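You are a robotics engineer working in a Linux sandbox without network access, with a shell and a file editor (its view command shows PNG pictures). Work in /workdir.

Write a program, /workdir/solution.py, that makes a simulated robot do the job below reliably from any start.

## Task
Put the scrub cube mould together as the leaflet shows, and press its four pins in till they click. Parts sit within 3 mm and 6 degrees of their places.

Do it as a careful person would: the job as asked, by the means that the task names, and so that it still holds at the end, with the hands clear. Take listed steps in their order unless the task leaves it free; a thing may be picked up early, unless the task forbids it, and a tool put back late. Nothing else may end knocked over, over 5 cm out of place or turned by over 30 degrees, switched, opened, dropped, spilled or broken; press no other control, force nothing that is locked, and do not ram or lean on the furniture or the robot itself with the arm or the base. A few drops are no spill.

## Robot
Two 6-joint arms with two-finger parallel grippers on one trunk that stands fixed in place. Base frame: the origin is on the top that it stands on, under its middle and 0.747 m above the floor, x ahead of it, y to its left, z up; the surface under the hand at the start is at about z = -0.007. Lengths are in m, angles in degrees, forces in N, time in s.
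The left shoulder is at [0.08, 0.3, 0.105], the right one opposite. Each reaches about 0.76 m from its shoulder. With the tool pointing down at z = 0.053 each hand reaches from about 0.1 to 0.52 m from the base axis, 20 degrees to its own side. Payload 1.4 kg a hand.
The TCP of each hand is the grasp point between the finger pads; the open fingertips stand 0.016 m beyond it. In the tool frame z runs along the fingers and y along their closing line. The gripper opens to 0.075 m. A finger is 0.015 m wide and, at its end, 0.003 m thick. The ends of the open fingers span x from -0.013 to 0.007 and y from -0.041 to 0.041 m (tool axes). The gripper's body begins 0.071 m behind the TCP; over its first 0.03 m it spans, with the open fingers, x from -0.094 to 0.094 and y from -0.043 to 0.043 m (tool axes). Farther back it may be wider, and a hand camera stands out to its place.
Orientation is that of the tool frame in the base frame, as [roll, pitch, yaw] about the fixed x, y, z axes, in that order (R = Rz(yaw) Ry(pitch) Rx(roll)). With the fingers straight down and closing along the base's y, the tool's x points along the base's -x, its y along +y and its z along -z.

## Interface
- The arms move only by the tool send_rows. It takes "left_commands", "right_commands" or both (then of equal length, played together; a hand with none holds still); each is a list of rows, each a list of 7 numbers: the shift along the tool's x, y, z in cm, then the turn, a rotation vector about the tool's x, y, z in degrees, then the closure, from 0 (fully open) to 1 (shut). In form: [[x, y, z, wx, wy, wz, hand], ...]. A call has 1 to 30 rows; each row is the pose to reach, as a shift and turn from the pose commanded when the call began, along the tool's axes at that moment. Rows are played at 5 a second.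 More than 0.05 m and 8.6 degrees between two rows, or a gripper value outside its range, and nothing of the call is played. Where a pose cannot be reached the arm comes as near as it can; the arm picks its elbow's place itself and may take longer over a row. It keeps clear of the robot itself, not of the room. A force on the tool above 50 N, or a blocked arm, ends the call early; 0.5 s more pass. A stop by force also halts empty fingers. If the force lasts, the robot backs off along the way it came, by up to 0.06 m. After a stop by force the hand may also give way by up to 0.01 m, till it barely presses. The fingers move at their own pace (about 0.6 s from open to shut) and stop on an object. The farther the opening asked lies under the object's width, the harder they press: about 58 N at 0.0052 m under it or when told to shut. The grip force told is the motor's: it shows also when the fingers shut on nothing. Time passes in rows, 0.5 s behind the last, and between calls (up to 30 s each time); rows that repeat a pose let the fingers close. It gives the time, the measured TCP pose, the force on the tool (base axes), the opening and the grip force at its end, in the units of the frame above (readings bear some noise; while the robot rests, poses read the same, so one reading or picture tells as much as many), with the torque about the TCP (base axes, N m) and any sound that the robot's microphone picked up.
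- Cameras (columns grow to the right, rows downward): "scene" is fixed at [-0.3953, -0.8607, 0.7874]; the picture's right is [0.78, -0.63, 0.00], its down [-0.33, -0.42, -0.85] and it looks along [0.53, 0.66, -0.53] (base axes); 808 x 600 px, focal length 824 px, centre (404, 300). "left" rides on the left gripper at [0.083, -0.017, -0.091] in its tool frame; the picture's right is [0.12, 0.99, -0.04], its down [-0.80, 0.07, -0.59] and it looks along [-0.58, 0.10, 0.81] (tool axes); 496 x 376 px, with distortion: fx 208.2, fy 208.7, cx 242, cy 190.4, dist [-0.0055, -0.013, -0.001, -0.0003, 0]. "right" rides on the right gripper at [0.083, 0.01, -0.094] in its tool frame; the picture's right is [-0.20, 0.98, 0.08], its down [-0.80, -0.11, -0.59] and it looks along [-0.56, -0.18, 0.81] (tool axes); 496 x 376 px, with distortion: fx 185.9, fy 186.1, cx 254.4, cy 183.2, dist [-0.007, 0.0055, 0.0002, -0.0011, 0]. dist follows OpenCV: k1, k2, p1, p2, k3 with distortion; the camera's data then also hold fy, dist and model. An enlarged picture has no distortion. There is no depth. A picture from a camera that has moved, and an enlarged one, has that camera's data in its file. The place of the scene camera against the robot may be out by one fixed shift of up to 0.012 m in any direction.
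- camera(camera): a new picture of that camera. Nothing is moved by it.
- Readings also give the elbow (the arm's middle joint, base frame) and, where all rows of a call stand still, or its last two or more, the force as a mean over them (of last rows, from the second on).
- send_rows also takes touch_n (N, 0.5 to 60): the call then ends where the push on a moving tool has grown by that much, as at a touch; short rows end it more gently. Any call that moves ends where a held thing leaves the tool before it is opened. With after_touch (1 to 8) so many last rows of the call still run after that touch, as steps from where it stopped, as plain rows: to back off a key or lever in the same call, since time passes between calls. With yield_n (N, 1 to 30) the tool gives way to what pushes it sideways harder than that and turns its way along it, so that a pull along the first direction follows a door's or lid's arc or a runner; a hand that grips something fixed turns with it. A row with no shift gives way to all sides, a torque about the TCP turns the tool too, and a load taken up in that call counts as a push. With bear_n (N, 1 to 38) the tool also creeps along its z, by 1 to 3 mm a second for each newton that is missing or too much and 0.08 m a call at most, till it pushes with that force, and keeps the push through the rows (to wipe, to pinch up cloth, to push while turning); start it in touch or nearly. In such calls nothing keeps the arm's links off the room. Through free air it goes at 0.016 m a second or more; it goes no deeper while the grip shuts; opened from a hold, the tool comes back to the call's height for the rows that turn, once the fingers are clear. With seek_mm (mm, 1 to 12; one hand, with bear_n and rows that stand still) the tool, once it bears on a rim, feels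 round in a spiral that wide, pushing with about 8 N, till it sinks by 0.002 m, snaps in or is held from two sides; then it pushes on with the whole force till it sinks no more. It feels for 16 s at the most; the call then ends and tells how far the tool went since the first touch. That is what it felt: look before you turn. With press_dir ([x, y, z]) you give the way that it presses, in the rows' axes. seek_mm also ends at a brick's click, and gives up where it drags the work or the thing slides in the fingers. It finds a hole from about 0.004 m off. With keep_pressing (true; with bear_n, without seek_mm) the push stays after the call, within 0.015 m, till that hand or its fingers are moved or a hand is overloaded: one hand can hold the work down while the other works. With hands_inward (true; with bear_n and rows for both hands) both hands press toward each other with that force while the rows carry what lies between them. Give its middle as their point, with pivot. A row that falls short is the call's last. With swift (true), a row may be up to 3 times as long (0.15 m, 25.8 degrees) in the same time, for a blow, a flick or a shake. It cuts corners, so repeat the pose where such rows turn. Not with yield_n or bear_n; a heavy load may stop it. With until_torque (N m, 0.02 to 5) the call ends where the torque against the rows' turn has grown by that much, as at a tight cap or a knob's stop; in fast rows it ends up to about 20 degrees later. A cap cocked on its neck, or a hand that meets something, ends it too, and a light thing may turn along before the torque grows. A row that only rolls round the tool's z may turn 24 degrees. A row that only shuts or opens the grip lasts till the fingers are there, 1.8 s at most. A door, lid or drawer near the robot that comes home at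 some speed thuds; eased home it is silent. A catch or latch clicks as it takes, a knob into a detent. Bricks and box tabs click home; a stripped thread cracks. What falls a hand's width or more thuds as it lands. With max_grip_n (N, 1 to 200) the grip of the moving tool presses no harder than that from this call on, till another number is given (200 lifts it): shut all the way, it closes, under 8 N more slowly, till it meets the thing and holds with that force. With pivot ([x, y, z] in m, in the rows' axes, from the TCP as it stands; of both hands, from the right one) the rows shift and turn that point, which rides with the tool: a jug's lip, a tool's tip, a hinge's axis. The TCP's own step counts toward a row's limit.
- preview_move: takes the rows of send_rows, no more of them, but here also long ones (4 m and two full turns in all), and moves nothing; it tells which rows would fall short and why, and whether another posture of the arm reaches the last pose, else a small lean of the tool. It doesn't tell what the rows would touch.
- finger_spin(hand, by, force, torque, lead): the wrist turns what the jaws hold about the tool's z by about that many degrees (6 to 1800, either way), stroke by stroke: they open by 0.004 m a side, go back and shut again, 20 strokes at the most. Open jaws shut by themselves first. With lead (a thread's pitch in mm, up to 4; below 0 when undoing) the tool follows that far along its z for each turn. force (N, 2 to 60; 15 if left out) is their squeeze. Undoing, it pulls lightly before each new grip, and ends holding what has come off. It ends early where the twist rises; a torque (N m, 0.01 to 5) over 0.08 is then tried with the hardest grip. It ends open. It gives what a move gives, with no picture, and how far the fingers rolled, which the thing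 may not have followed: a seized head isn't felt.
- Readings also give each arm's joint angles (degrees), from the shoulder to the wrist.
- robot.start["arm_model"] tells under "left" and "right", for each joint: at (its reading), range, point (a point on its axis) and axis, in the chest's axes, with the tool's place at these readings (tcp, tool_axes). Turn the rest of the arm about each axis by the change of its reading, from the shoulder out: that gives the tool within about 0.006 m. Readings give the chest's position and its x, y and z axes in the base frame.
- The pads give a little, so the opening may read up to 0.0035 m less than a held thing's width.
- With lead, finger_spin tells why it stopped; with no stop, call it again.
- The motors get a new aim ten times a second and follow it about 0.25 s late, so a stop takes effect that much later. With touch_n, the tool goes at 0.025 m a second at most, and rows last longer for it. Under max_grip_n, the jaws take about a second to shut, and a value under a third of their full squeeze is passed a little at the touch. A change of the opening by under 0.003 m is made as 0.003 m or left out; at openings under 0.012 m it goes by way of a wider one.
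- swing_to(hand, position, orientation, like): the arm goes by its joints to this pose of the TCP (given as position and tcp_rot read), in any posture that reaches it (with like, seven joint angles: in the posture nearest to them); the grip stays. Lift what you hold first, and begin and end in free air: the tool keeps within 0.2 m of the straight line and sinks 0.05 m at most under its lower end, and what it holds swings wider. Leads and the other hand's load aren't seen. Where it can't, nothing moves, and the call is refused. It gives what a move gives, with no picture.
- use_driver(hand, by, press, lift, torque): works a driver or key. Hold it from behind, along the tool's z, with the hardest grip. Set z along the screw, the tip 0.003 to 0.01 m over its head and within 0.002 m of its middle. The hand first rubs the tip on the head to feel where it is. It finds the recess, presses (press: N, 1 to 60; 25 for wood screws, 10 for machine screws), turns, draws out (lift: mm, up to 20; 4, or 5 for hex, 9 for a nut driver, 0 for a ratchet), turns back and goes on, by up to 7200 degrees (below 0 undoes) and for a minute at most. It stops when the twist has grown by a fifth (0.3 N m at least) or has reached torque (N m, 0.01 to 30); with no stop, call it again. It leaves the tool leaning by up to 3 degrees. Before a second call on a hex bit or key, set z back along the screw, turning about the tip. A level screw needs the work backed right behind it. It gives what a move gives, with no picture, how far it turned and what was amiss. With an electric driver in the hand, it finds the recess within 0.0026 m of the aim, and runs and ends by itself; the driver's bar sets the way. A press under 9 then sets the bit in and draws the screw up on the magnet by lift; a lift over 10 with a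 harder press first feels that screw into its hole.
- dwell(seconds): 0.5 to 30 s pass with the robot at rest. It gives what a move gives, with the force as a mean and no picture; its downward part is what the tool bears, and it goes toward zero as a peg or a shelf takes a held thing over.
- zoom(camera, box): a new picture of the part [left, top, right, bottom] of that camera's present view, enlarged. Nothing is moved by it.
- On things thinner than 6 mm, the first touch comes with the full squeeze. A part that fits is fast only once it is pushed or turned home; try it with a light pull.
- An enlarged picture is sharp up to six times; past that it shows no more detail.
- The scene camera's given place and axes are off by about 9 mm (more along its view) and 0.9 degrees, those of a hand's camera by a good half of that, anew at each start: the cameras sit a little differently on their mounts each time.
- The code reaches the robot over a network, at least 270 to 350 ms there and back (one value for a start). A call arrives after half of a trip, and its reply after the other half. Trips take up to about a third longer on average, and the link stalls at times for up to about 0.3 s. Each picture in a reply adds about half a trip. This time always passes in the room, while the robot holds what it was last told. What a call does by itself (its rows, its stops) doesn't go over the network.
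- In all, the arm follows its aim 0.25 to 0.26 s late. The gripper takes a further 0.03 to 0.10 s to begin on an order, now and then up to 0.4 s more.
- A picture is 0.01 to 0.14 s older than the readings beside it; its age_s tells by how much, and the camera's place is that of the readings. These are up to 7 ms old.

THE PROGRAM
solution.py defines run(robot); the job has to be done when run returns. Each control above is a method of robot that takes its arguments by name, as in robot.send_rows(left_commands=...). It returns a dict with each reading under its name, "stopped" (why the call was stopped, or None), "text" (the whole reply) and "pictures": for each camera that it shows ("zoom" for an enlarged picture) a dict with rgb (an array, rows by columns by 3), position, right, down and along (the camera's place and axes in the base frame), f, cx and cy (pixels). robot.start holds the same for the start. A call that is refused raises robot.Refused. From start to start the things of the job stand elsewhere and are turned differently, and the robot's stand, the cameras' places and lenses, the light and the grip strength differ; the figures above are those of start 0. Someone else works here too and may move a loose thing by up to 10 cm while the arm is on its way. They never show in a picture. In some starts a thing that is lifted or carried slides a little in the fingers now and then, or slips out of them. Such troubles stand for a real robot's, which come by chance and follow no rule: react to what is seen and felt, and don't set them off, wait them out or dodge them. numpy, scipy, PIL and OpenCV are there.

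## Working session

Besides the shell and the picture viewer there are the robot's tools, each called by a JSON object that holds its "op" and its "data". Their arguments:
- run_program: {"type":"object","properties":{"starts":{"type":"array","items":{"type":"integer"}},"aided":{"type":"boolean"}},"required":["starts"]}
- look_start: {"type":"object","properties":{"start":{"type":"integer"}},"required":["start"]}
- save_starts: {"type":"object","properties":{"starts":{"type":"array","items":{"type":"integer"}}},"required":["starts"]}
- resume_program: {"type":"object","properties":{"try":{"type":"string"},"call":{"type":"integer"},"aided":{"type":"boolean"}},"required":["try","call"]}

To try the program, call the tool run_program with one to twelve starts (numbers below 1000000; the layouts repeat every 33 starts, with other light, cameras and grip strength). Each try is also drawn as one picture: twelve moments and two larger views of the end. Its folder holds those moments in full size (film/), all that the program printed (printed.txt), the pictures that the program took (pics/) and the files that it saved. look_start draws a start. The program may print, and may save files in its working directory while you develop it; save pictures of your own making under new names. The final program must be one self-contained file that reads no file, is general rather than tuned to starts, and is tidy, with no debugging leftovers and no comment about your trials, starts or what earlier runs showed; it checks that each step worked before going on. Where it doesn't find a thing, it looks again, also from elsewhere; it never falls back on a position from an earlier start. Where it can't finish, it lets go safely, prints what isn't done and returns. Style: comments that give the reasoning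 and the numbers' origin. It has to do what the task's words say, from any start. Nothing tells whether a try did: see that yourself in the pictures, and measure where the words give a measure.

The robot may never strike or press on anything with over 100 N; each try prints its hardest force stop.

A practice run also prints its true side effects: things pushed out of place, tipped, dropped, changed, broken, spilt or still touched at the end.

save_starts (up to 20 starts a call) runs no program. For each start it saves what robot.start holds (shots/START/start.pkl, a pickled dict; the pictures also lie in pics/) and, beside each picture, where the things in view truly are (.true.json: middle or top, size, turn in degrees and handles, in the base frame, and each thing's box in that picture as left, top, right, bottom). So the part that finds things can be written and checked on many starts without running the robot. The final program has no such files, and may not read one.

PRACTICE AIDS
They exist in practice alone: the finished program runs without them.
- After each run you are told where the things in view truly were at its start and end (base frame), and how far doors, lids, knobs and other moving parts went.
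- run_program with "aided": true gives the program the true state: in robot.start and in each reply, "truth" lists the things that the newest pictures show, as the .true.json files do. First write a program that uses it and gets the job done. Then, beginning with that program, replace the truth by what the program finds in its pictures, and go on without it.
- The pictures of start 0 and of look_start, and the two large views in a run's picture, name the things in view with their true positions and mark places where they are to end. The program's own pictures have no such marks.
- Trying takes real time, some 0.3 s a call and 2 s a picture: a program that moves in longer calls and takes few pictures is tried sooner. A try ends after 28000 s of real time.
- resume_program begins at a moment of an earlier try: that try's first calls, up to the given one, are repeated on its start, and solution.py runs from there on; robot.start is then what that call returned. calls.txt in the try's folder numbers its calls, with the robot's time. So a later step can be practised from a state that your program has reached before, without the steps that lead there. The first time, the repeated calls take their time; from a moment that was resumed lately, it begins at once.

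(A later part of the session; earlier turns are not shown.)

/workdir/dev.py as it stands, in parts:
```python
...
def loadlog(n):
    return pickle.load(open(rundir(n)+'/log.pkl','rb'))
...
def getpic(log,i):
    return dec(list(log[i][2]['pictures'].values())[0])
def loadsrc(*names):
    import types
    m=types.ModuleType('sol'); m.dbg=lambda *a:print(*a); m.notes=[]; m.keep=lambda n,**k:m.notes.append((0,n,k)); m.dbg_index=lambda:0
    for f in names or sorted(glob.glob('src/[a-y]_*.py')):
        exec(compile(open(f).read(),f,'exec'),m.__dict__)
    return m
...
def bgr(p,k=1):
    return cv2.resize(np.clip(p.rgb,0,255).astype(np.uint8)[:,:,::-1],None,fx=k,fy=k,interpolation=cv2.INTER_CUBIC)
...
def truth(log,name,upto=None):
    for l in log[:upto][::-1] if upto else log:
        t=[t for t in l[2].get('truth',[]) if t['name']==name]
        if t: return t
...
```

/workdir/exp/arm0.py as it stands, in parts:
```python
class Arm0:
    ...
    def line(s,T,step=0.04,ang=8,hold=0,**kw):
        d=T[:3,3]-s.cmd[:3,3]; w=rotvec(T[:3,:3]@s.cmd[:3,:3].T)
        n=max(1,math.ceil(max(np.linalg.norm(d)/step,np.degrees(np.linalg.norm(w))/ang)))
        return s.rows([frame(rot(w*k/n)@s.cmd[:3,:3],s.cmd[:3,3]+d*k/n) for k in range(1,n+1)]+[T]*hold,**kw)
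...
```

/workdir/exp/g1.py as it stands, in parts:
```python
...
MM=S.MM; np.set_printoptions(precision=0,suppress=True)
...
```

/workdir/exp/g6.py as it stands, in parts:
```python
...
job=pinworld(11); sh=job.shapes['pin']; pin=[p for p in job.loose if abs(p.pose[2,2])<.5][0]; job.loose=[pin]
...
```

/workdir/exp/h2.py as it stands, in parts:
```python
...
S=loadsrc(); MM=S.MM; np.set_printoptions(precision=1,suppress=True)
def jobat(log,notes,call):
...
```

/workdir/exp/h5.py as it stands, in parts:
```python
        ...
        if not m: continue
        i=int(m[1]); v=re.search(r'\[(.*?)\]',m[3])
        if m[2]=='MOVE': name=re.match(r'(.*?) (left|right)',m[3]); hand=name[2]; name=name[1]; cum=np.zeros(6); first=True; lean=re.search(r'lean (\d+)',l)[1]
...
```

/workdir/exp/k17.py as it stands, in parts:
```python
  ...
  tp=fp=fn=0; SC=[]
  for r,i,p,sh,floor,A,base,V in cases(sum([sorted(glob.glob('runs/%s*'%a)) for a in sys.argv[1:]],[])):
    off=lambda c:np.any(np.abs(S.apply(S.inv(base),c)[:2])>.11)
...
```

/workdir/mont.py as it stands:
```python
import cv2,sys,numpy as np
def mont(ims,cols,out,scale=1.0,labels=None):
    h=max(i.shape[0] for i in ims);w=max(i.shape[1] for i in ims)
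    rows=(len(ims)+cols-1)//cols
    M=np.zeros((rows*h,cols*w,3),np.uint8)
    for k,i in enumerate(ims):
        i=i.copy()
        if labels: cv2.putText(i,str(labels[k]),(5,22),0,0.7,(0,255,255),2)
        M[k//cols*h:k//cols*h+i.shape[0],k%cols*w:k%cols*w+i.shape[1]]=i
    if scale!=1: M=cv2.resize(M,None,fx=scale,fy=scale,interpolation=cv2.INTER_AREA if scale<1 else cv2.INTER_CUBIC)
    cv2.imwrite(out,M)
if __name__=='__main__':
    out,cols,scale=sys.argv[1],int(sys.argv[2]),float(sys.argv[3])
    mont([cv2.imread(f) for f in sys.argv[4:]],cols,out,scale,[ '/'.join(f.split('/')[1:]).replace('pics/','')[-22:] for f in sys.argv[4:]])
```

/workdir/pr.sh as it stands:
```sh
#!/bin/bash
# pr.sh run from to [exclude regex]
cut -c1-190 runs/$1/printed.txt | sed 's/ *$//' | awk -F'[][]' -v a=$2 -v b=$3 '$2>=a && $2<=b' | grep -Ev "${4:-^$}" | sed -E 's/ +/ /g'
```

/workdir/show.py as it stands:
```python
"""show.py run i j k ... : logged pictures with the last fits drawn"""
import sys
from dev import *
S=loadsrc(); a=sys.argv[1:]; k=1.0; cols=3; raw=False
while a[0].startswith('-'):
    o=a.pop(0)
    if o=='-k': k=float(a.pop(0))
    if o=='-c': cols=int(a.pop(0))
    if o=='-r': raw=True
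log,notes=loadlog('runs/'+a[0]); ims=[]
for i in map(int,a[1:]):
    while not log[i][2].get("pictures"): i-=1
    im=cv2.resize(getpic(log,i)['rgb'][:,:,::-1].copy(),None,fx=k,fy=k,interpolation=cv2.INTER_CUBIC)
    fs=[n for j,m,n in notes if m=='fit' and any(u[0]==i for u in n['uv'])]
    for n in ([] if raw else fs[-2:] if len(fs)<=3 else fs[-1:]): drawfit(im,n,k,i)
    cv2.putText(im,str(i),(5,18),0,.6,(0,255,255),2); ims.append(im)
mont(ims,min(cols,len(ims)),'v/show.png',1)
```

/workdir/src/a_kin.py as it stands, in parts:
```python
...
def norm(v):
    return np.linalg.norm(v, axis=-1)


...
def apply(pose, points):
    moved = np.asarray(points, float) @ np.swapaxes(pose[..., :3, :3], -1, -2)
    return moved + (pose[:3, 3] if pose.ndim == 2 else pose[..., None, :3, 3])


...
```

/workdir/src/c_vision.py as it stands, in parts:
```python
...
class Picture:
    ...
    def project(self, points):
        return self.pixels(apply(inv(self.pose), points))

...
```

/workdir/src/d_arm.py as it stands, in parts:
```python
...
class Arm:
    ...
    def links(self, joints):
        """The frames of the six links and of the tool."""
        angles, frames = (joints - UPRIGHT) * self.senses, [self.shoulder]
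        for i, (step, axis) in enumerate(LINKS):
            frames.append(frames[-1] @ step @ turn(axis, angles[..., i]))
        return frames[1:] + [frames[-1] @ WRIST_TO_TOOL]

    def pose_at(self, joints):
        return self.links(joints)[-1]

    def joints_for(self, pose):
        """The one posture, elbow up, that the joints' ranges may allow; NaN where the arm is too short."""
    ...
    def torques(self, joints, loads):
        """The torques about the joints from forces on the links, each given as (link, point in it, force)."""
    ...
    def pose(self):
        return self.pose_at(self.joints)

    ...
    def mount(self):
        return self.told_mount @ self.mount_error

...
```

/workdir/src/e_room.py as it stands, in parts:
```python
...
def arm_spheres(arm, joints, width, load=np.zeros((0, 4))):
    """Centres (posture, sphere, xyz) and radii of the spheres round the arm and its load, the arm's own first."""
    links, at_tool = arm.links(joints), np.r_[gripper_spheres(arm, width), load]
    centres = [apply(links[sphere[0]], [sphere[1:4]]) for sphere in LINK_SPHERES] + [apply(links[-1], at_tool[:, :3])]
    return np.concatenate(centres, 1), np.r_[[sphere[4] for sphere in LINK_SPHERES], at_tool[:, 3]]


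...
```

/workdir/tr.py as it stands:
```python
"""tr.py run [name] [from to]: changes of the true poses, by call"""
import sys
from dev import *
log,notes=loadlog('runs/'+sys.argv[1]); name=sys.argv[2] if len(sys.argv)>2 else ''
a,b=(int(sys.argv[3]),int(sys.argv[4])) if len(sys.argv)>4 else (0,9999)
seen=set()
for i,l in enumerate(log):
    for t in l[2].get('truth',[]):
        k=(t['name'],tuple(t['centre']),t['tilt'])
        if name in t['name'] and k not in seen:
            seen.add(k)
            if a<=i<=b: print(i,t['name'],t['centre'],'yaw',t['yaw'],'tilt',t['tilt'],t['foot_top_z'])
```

View /workdir/v/show.png

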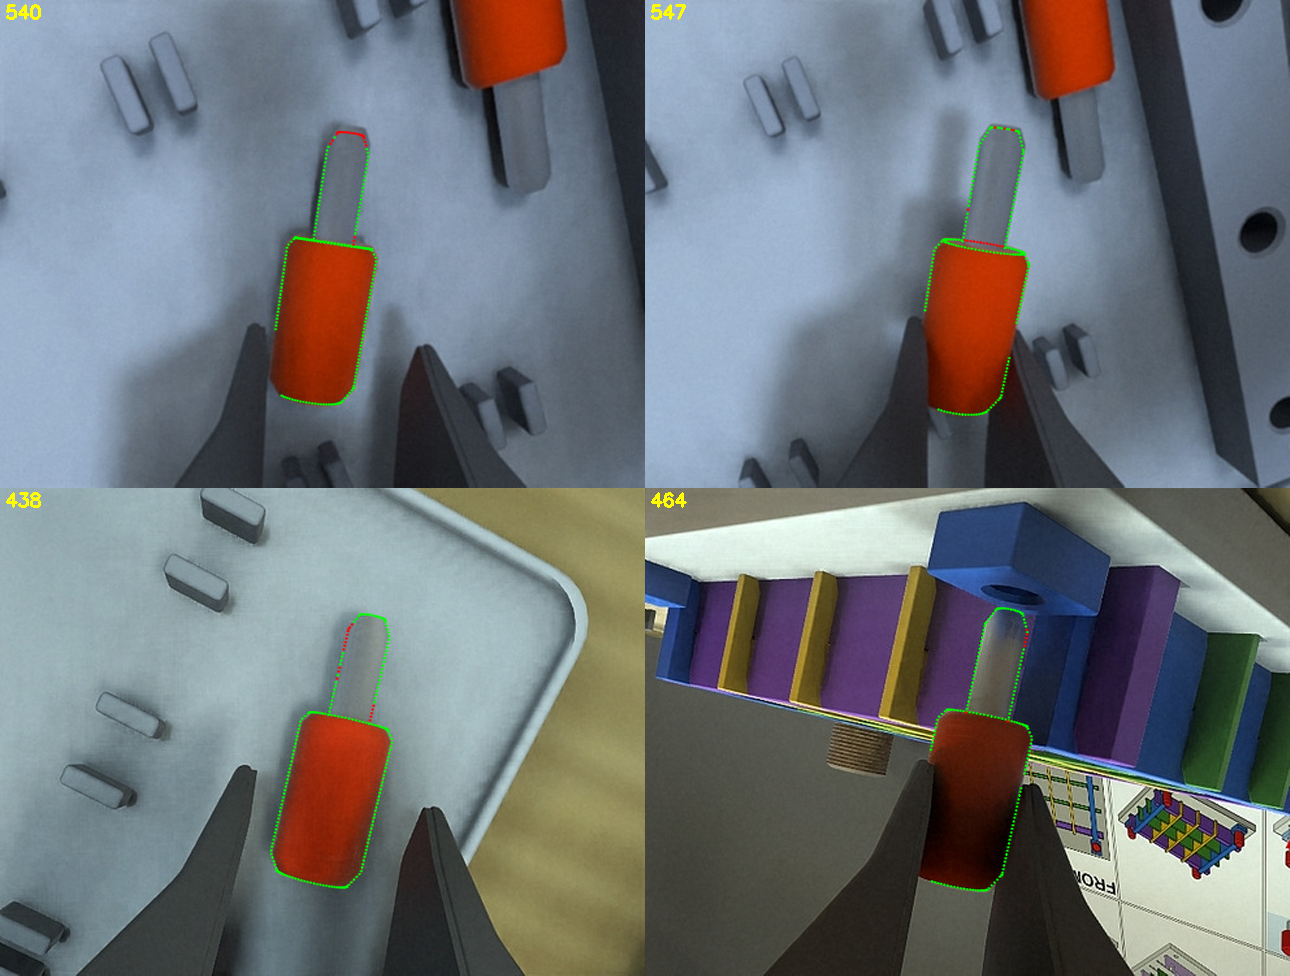

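```bash
cd /workdir && ./pr.sh 018_start13 370 424 "plate cross|mould" | cut -c1-100; python3 tr.py 018_start13 "mould base" 360 430;  python3 tr.py 018_start13 "pin" 366 430; ./pr.sh 018_start10 350 360 mould | cut -c1-100;  python3 tr.py 018_start10 "mould base" 340 362; ./pr.sh 018_start27 478 488 mould | cut -c1-100;  python3 tr.py 018_start27 "mould base" 470 490; python3 exp/h2.py 018_start13:377:l 018_start13:377:r 018_start10:354:l 018_start10:354:r 018_start27:481:r | grep joints
```

```text
[373] steer [ 1.12 -0.46 -0.13]
[375] steer [-0.03 0.44 -0.15]
[377] push 4 [-1.19 -1.36 -4.42] [0.3 0.8 4.2] None
[378] push 8 [-2.45 -3.11 -7.25] [ 0.3 -0.6 7.3] None
[379] push 12 [-2.96 -4.7 -8.36] [-0.2 0.5 10.5] None
[380] push 16 [-5.11 -7.34 -9.91] [ 1. 0.4 14.1] None
[384] rises pin [-1.28] 0.89
[384] SETBACK the pin hasn't gone home
[392] steer [1.61 1. 4.17]
[394] steer [-0.4 -0.13 -1.72]
[396] push 4 [-2.79 -1.23 -6.47] [-2.7 -2.1 1.9] None
[397] push 8 [-2.89 -3.14 -6.87] [4.3 3.7 8.4] None
[398] push 12 [-7.45 -5.66 -8.63] [-6. -2.3 7.7] None
[402] rises pin [-2.02] 0.80
[402] SETBACK the pin hasn't gone home
[416] steer [-0.4 -0.81 0.29]
[418] push 4 [ 0.2 0.05 -6.31] [3.5 2.2 4.9] None
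[419] push 8 [ 0.59 -1.11 -7.16] [2.9 2.6 8.6] None
[420] push 12 [ 0.37 -1.6 -8.37] [-0.2 1.7 9.8] None
[421] push 16 [-0.12 -0.65 -9.88] [-0.7 -1. 12.1] None
[422] push 20 [ 0.43 -1.02 -14.29] [ 0.9 1.9 15.4] snap
364 mould base [0.279, -0.001, 0.004] yaw -84.0 tilt 0 [-0.004, 0.013]
376 locking pin [0.369, -0.07, 0.037] yaw -81.0 tilt 0 [0.013, 0.061]
377 locking pin [0.369, -0.071, 0.037] yaw -81.0 tilt 2 [0.013, 0.061]
378 locking pin [0.368, -0.072, 0.035] yaw -81.0 tilt 4 [0.01, 0.059]
379 locking pin [0.368, -0.072, 0.034] yaw -81.0 tilt 6 [0.009, 0.059]
380 locking pin [0.367, -0.074, 0.034] yaw -80.0 tilt 10 [0.008, 0.059]
381 locking pin [0.369, -0.07, 0.034] yaw -81.0 tilt 1 [0.01, 0.058]
396 locking pin [0.369, -0.071, 0.034] yaw -80.0 tilt 1 [0.01, 0.058]
397 locking pin [0.368, -0.071, 0.034] yaw -80.0 tilt 3 [0.01, 0.058]
398 locking pin [0.367, -0.072, 0.033] yaw -80.0 tilt 7 [0.008, 0.059]
420 locking pin [0.369, -0.071, 0.033] yaw -81.0 tilt 2 [0.009, 0.057]
421 locking pin [0.369, -0.071, 0.032] yaw -81.0 tilt 2 [0.008, 0.056]
422 locking pin [0.369, -0.071, 0.028] yaw -81.0 tilt 2 [0.004, 0.052]
423 locking pin [0.369, -0.071, 0.028] yaw -81.0 tilt 1 [0.004, 0.052]
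[350] steer [0.6 1.24 3.42]
[352] steer [ 0.22 -0.9 1.44]
[354] push 4 [-1.72 0.48 -5.41] [ 1.4 -1.6 7.3] None
[355] push 8 [-3.34 1.03 -6.28] [1.1 0.5 6.3] None
[356] push 12 [-3.71 3.44 -8.25] [-3.8 3. 9.8] None
[357] push 16 [ -5.08 2.95 -10.01] [-1.3 1.4 12.9] None
[358] push 20 [ -7.73 4.43 -13.9 ] [ 2.3 -2.4 14.7] snap
[479] steer [-0.69 -0.65 -0.66]
[481] push 4 [-2.85 1.05 -3.56] [ 0.9 -0.7 2.8] None
[482] push 8 [-3. 0.22 -4.14] [-0.6 -4.3 6.1] None
[483] push 12 [-4.06 -0.99 -5.52] [ 0.8 0.4 10.9] None
[484] push 16 [-4.29 -2.14 -6.5 ] [ 1.4 1.2 15. ] None
[485] push 20 [-4.8 -2.19 -7.8 ] [ 1. -0.5 18.4] None
[486] push 24 [-4.29 -3.27 -8.98] [-1.6 -2.2 20.8] None
[487] push 28 [ -6.08 -4.71 -13.04] [-0.5 -0.8 21. ] snap
018_start13:377:l force [0.3 1.6 0.1] table -5.500006127001935 joints [-74.7 -20.2 100.4  70.2  89.8   0. ]
018_start13:377:r force [0.3 0.8 4.2] table -5.500006127001935 joints [32.4 26.9 83.8 69.6 89.9 56. ]
018_start10:354:l force [ 1.4 -1.6  7.3] table -11.003573480327749 joints [  46.1   26.8   83.2   70.8   89.6 -104.7]
018_start10:354:r force [ 0.4 -0.3  0.6] table -11.003573480327749 joints [-74.8 -19.6  99.7  70.1  90.3   0.3]
018_start27:481:r force [ 0.9 -0.7  2.8] table -3.9684946752891745 joints [ 75.5   2.  111.5  66.5  89.6 -86.1]
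```

```bash
cd /workdir && grep STOP runs/018_start20/printed.txt | cut -c1-700 | head -2; python3 exp/h2.py 018_start20:427:l 018_start20:507:l 018_start20:524:l 018_start20:541:l; ./pr.sh 018_start20 419 427 | cut -c1-100;  ./pr.sh 018_start20 504 507 | cut -c1-100; ls exp; sed -n 1,60p exp/s1.py
```

```text
[427] STOP None ["left hand out of reach, approached as far as the arm can: row 3 (row 3: the arm would meet the robot's body; short by 0.003 m and 0.0 degrees)", "left joints allow a turn about the tool's z of: [0.0, -100.0]"]
[507] STOP None ["left hand out of reach, approached as far as the arm can: row 2 (row 2: the arm would meet the robot's body; short by 0.008 m and 1.0 degrees)", "left joints allow a turn about the tool's z of: [80.0, 0.0]"]
018_start20:427:l force [ 0.6 -0.9  0.4] table -10.26627831395389 joints [-49.3 -22.1 144.5  43.4  75.2   6.6]
  6.0 [ -4.1  -4.1 -36.4] [ 4.1  4.1 16. ] tool [ 1.1 13.8 15. ]
  8.2 [ -8.7  -8.7 -16. ] [ 8.7  8.7 16. ] tool [  5.4 -13.8  15. ]
  14.3 [-119.2 -121.3    0. ] [-115.1  121.3   10.2] tool [ 5.4 13.8 15. ]
  18.9 [-119.2 -121.3    0. ] [119.2 121.3   5.1] tool [ 5.4 13.8 15. ]
018_start20:507:l force [2.6 3.3 2.4] table -10.26627831395389 joints [ -7.2 -37.9 143.6  73.3 103.9  87.6]
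  23.0 [ -98.2 -101.3    0. ] [ 98.2 -78.8  29.7] tool [  5.4 -10.1  15. ]
  26.9 [ -8.7  -8.7 -16. ] [ 8.7  8.7 16. ] tool [ 5.4 10.1 15. ]
  31.1 [ -4.1  -4.1 -36.4] [ 4.1  4.1 16. ] tool [  5.4 -10.1  15. ]
  42.3 [-119.2 -121.3    0. ] [ 119.2 -117.2   10.2] tool [ 5.4 10.1 15. ]
018_start20:524:l force [0.9 1.7 1. ] table -10.26627831395389 joints [ -17.3  -36.2  145.3   74.2   70.2 -102. ]
  13.6 [ -98.2 -101.3    0. ] [ 98.2 -78.8  29.7] tool [ 5.4 10.1 15. ]
  20.1 [ -8.7  -8.7 -16. ] [ 8.7  8.7 16. ] tool [-3.3 10.1 15. ]
  20.4 [ -4.1  -4.1 -36.4] [ 4.1  4.1 16. ] tool [ 5.4 10.1 15. ]
  32.7 [-119.2 -121.3    0. ] [ 119.2 -117.2   10.2] tool [  5.4 -10.1  15. ]
018_start20:541:l force [-0.8 -2.1  0.5] table -10.26627831395389 joints [-43.7 -24.2 144.5  68.5  79.7  50.6]
  14.4 [ -98.2 -101.3    0. ] [ 98.2 -78.8  29.7] tool [ -3.3 -10.1  15. ]
  18.9 [ -8.7  -8.7 -16. ] [ 8.7  8.7 16. ] tool [  5.4 -10.1  15. ]
  20.8 [ -4.1  -4.1 -36.4] [ 4.1  4.1 16. ] tool [ -3.3 -10.1  15. ]
  33.7 [ -40. -110. -200.] [ 40. 110. -40.] tool [-73.7  20.  -50. ]
[419] mould [-0.27 0.94 0.97 0.38 -0.11 0.11] 0.83
[419] rises pin [-9.06] 0.87
[419] MOVE pin left -16.3 [198.41 374.47 3.28] lean 90 w 8 [ 0. 30.] [-343.18 30.27 -3.49]
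[423] refit [ 2.62 -0.2 0.71 0.5 -0.44 0.51] 0.69
[425] refit [-0.49 -0.66 1.76 -0.72 -0.09 -0.33] 0.69
[425] steer [ 1.53 -0.17 -0.24]
[426] steer [ 0.37 0.16 -1.19]
[427] STOP None ["left hand out of reach, approached as far as the arm can: row 3 (row 3: the arm wo
[427] SETBACK the left arm was stopped: out of reach
[504] mould [-0.25 0.32 0.74 0.17 -0.18 -0.06] 0.83
[504] rises pin [-9.61] 0.91
[504] MOVE pin left -37.2 [164.94 288.59 8.26] lean 75 w 8 [3. 0.] [-344.92 27.83 -3.7 ]
[506] refit [ 0.41 -0.76 0.29 1.99 -0.19 1.66] 0.77
[507] STOP None ["left hand out of reach, approached as far as the arm can: row 2 (row 2: the arm wo
[507] SETBACK the left arm was stopped: out of reach
Tc4.npy
a_old.py
arm0.py
b_old.py
c1.pkl
c1.py
c2.py
c2b.py
c3.pkl
c3.py
c4.py
c5.py
c6.py
c_old.py
e1.py
e2.py
e3.py
e4.py
e5.py
e6.py
e7.py
e8.py
e9.py
f1.py
f2.py
f3.py
fake.py
fake2.py
g1.py
g2.py
g3.py
g4.py
g5.py
g6.py
h1.py
h2.py
h3.py
h4.py
h5.py
h6.py
h_old.py
k1.py
k10.py
k11.py
k12.py
k13.py
k14.py
k15.py
k16.py
k17.py
k18.py
k19.py
k2.py
k20.py
k3.py
k4.py
k5.py
k6.py
k7.py
k8.py
k9.py
p1.py
p2.py
r1.py
res.py
s1.py
import sys,re,glob,numpy as np
np.set_printoptions(precision=2,suppress=True,linewidth=200)
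def arr(l,k=1): return np.array(re.findall(r'\[([^\]]*)\]',l)[k].split(),float)
for d in sorted(glob.glob('runs/%s_*'%sys.argv[1])):
    print(d); H=[]
    for l in open(d+'/printed.txt'):
        if ' MOVE ' in l: name=' '.join(l.split()[2:5]); lean=re.search(r'lean (\d+)',l).group(1); H=[]
        if ' held [' in l: H.append(arr(l))
        if '   at [' in l:
            a=arr(l); print('  %-22s'%name,lean,'held y,roll,yaw',np.mean(H,0)[[1,3,5]],'at',a)
```

```bash
cd /workdir && cat > exp/h7.py <<'E'
import sys; sys.path.insert(0,'exp')
from h2 import *
for arg in sys.argv[1:]:
    run,call,h=arg.split(':'); log,notes=loadlog('runs/'+run); job=jobat(log,notes,int(call)); a=job.arms[h=='r']
    print(arg,'je',a.joint_errors/S.DEG,'mount',a.mount[:3,3]/MM,'told',a.told_mount[:3,3]/MM,'w',round(a.width/MM))
    for nm,J in(('true',a.joints),('read',a.joints_for(a.reading))):
        c,r=S.arm_spheres(a,J[None],a.width); c=c[0]
        D=S.norm(c[5:,None]-c[:5])-r[5:,None]-r[:5]; i,k=np.unravel_index(D.argmin(),D.shape)
        print('   ',nm,J/S.DEG,'%.1f'%(D.min()/MM),'own',k,'sphere',i,S.apply(S.inv(a.pose_at(J)),c[5+i])/MM,'cam in shoulder',S.apply(S.inv(a.links(J)[0])@a.pose_at(J),a.mount[:3,3])/MM)
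E
python3 exp/h7.py 018_start20:427:l 018_start20:507:l 018_start20:524:l 018_start20:541:l 018_start27:500:l 018_start10:454:l 018_start13:658:l; sed -n 1,40p exp/g6.py
```

```text
018_start20:427:l je [-0.  -0.4 -0.5 -2.5 -0.6  1.1] mount [ 81.8 -24.1 -87.8] told [ 75.3 -21.6 -92.2] w 24
    true [-49.3 -22.1 144.5  43.4  75.2   6.6] 8.0 own 0 sphere 119 [ 86.7 -25.6 -93.9] cam in shoulder [ 75.8 -57.1  -1.8]
    read [-49.3 -21.9 144.6  45.7  75.7   5.4] 1.1 own 0 sphere 119 [ 86.7 -25.6 -93.9] cam in shoulder [ 68.2 -54.1   0.1]
018_start20:507:l je [-0.  -0.4 -0.5 -2.5 -0.6  1.1] mount [ 81.8 -24.1 -87.8] told [ 75.3 -21.6 -92.2] w 17
    true [ -7.2 -37.9 143.6  73.3 103.9  87.6] 9.4 own 0 sphere 16 [ -6.  28. -77.] cam in shoulder [ 131.8 -104.1   19.6]
    read [ -7.2 -37.6 143.7  75.8 104.7  86.5] 2.1 own 0 sphere 16 [ -6.  28. -77.] cam in shoulder [ 121.2 -103.    16.2]
018_start20:524:l je [-0.  -0.4 -0.5 -2.5 -0.6  1.1] mount [ 81.8 -24.1 -87.8] told [ 75.3 -21.6 -92.2] w 17
    true [ -17.3  -36.2  145.3   74.2   70.2 -102. ] 5.9 own 0 sphere 11 [-30. -28. -77.] cam in shoulder [106.8  93.9  -1.6]
    read [ -17.3  -35.8  145.4   76.7   70.7 -103.1] -0.4 own 0 sphere 11 [-30. -28. -77.] cam in shoulder [100.5  94.8  -1.5]
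018_start20:541:l je [-0.  -0.4 -0.5 -2.5 -0.6  1.1] mount [ 81.8 -24.1 -87.8] told [ 75.3 -21.6 -92.2] w 17
    true [-43.7 -24.2 144.5  68.5  79.7  50.6] 10.0 own 0 sphere 16 [ -6.  28. -77.] cam in shoulder [  73.2 -124.8   48.8]
    read [-43.7 -23.9 144.6  71.1  80.2  49.5] 3.4 own 0 sphere 16 [ -6.  28. -77.] cam in shoulder [  65.1 -123.    51. ]
018_start27:500:l je [ 0.  -0.5 -0.7 -3.   0.9  1.1] mount [ 77.4 -12.6 -97.1] told [ 78.  -13.3 -91.7] w 17
    true [ -3.8 -38.2 149.9  56.1  88.  -99.3] 31.1 own 0 sphere 8 [-54. -28. -77.] cam in shoulder [144.7 119.4  30.1]
    read [  -3.8  -37.7  150.2   59.    87.1 -100.4] 21.7 own 0 sphere 8 [-54. -28. -77.] cam in shoulder [139.4 118.   24.3]
018_start10:454:l je [ 0.  -0.5 -0.2  3.1 -0.3  0.4] mount [ 83.5 -13.3 -97.8] told [ 79.1 -12.9 -93.7] w 17
    true [-53.  -26.8 145.8  52.3  81.9  36. ] 40.8 own 0 sphere 16 [ -6.  28. -77.] cam in shoulder [ 69.5 -94.4  26.6]
    read [-53.  -26.5 145.6  49.1  82.2  35.5] 46.1 own 0 sphere 119 [  88.9  -14.7 -103.5] cam in shoulder [ 78.2 -93.4  22.3]
018_start13:658:l je [-0.  -0.3  0.   2.   1.  -1. ] mount [ 74.6  -6.8 -82.2] told [ 84.4 -16.5 -93.5] w 6
    true [ 50.1  -8.1 140.9  63.4  75.8 -53.3] 24.9 own 0 sphere 119 [ 80.1  -7.9 -88. ] cam in shoulder [ 80.4  67.6 -10.7]
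    read [ 50.1  -8.1 140.6  61.5  74.6 -52.3] 25.7 own 0 sphere 119 [ 80.1  -7.9 -88. ] cam in shoulder [ 85.3  64.3 -14.7]
import sys; sys.path.insert(0,'exp')
from g1 import *
job=pinworld(11); sh=job.shapes['pin']; pin=[p for p in job.loose if abs(p.pose[2,2])<.5][0]; job.loose=[pin]
seats=job.base@np.array(job.open_seats('pin'))
for s in seats:
    t0=time.time(); L,m=job.lies([s],pin); print(m,'%.1fs'%(time.time()-t0))
t0=time.time(); mv=job.moves([pin],L,S.carrying_grips(sh)[0]); print({i:round(v.merit) for i,v in mv.items()},time.time()-t0)
```

```bash
cd /workdir && python3 - <<'E'
from dev import *
log,notes=loadlog('runs/018_start2')
print([(i,log[i][1]['box']) for i in range(479,518) if log[i][0]=='zoom'])
E
python3 show.py -r -k 0.5 -c 4 018_start2 $(python3 -c "
from dev import *
log,notes=loadlog('runs/018_start2')
print(*[i for i in range(479,518) if log[i][0]=='zoom'])")
```

```text
[(481, [0, 0, 496, 376]), (483, [141, 44, 298, 163]), (485, [144, 43, 300, 161]), (487, [0, 0, 496, 376]), (489, [0, 0, 496, 376]), (493, [0, 0, 496, 376]), (495, [142, 53, 282, 160]), (497, [144, 41, 295, 156]), (499, [0, 0, 496, 376]), (501, [0, 0, 496, 376]), (506, [195, 64, 328, 164]), (509, [191, 63, 332, 170]), (511, [0, 0, 496, 376]), (513, [188, 57, 338, 170]), (515, [206, 70, 322, 158]), (517, [0, 0, 496, 376])]
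```

View /workdir/v/show.png

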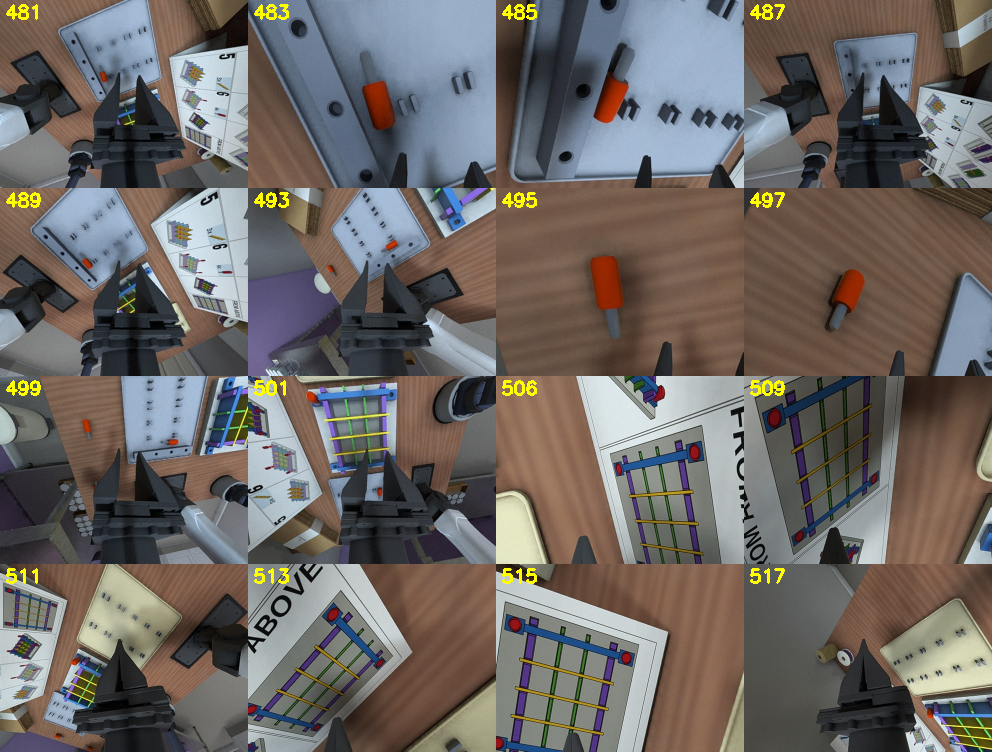

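```bash
cd /workdir && cat > exp/h8.py <<'E'
import sys; sys.path.insert(0,'.')
from dev import *
S=loadsrc(); ims=[]
for n in map(int,sys.argv[1:]):
    st=pickle.load(open('shots/%d/start.pkl'%n,'rb')); P=S.Picture(st['pictures']['scene'])
    y,x=np.meshgrid(np.arange(1.0,-.7,-.004),np.arange(.7,-.05,-.004)); uv=P.project(np.stack([x,y,0*x-.007],-1).reshape(-1,3)).reshape(*x.shape,2)
    im=cv2.remap(bgr(P),np.float32(uv),None,cv2.INTER_LINEAR)
    for v in(.6,.8): cv2.line(im,(int((1-v)/.004),0),(int((1-v)/.004),999),(0,255,0))
    cv2.line(im,(0,int(.23/.004)),(999,int(.23/.004)),(0,255,0))
    cv2.putText(im,str(n),(5,18),0,.6,(0,255,255),2); ims.append(im)
mont(ims,3,'v/show.png',1)
E
python3 exp/h8.py 0 2 5 7 8 9 10 14 24 26 29 30 21 22 32
```

```text
(no output)
```

View /workdir/v/show.png

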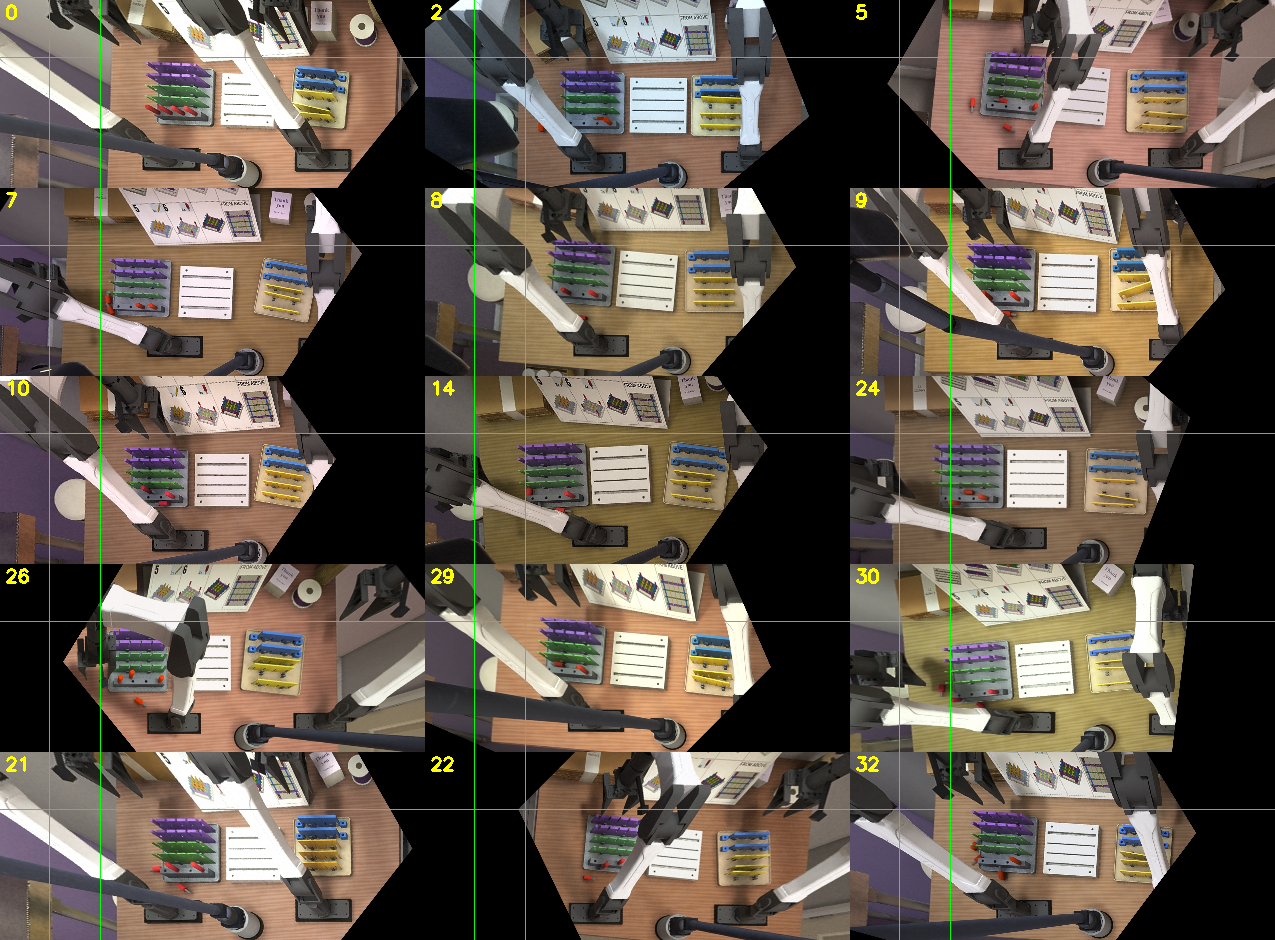

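```bash
cd /workdir && cat > exp/h9.py <<'E'
import sys,re; sys.path.insert(0,'exp')
from h2 import *
rows=[]
for run in sorted(glob.glob('runs/%s*'%sys.argv[1])):
    log,notes=loadlog(run); L=[l for l in open(run+'/printed.txt') if ' push ' in l]
    for k,l in enumerate(L):
        i=int(l[1:l.index(']')]); F=int(l.split()[2]); off=np.array(re.findall(r'\[(.*?)\]',l)[1].split(),float)
        if F==4: off0=off
        if k+1<len(L) and ('snap' in L[k+1] or (' push 4 ' in L[k+1] and 'snap' not in l)) and F>4:
            job=jobat(log,notes,i); a=job.arms['right_commands' in log[i][1]]; J=a.joints
            d=(S.apply(a.pose_at(J+S.SAG*a.torques(J,[(6,(0,0,.016),(0,0,.8*F))])),(0,0,.016))-S.apply(a.pose,(0,0,.016)))/MM
            near=lambda j:min(truth(log,'locking pin',j+1),key=lambda t:S.norm(t['centre']-a.pose[:3,3]))
            print(run[9:],i,F,'off',off[:2],'first',off0[:2],'flex',d[:2],'sum',(off+d)[:2],'true tilt',near(i)['tilt'],'moved',(np.array(near(i)['centre'])-near(i-F//4-2)['centre'])[:2]/MM)
E
python3 exp/h9.py 018
```

```text
start1 145 12 off [ 0.6 -1.5] first [ 0.4 -1.2] flex [-0.3  0.9] sum [ 0.3 -0.7] true tilt 0 moved [0. 0.]
start1 169 12 off [ 1.4 -0.9] first [ 1.1 -0.3] flex [-0.2  0.6] sum [ 1.2 -0.3] true tilt 0 moved [0. 0.]
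start10 357 16 off [-5.1  3. ] first [-1.7  0.5] flex [ 2.1 -0.3] sum [-3.   2.7] true tilt 3 moved [0. 1.]
start10 398 20 off [1.3 2.1] first [1.4 0.7] flex [-0.  -0.8] sum [1.3 1.3] true tilt 1 moved [1. 1.]
start10 443 20 off [-0.2 -0.2] first [-0.1  0.2] flex [0.3 0.3] sum [0.1 0. ] true tilt 1 moved [0. 0.]
start13 380 16 off [-5.1 -7.3] first [-1.2 -1.4] flex [0.  1.3] sum [-5.1 -6. ] true tilt 10 moved [-2. -4.]
start13 398 12 off [-7.5 -5.7] first [-2.8 -1.2] flex [0.2 1.4] sum [-7.2 -4.2] true tilt 7 moved [-2. -2.]
start13 421 16 off [-0.1 -0.7] first [0.2 0.1] flex [0.  0.5] sum [-0.1 -0.2] true tilt 2 moved [0. 0.]
start13 579 16 off [0.8 2.8] first [0.2 1.3] flex [ 0.  -0.7] sum [0.8 2.2] true tilt 2 moved [0. 1.]
start13 643 20 off [-2.   2.2] first [0.1 0.8] flex [ 1.7 -0.5] sum [-0.3  1.6] true tilt 2 moved [0. 0.]
start2 463 16 off [-0.7 -1.9] first [0.8 0.3] flex [0.6 2. ] sum [-0.1  0.1] true tilt 0 moved [0. 0.]
start20 367 16 off [-0.7  1.6] first [0.8 3.2] flex [2.3 0.5] sum [1.6 2. ] true tilt 0 moved [0. 0.]
start20 414 8 off [ 0.4 -0.8] first [-0.7 -0.5] flex [-0.1  0.3] sum [ 0.3 -0.5] true tilt 0 moved [0. 0.]
start20 499 12 off [0.5 1.3] first [0.2 0.7] flex [ 0.9 -1.5] sum [ 1.4 -0.2] true tilt 1 moved [0. 0.]
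start27 375 20 off [ 1.2 -1.6] first [ 1.1 -0.7] flex [0.  1.7] sum [1.3 0.1] true tilt 1 moved [1. 0.]
start27 425 20 off [ 1.3 -0.8] first [-2.5 -0.6] flex [ 1.3 -2.4] sum [ 2.6 -3.2] true tilt 3 moved [-1.  0.]
start27 486 24 off [-4.3 -3.3] first [-2.9  1.1] flex [2.5 1.3] sum [-1.8 -1.9] true tilt 4 moved [ 0. -2.]
start4 391 20 off [-1.   1.9] first [ 0.6 -1.2] flex [ 0.7 -2.7] sum [-0.3 -0.7] true tilt 1 moved [0. 0.]
start4 434 16 off [-5.   0.5] first [-2.   0.1] flex [ 1.8 -0.2] sum [-3.3  0.2] true tilt 2 moved [-1.  0.]
start6 411 24 off [ 2.2 -0.1] first [1.1 0.9] flex [-0.   1.1] sum [2.1 1. ] true tilt 1 moved [0. 0.]
start6 524 8 off [-7.9  6.8] first [-3.6  3.5] flex [ 0.8 -0.6] sum [-7.1  6.2] true tilt 90 moved [0. 0.]
start6 548 12 off [3.9 6.2] first [1.7 1.8] flex [-0.4 -0.8] sum [3.6 5.3] true tilt 90 moved [0. 0.]
```

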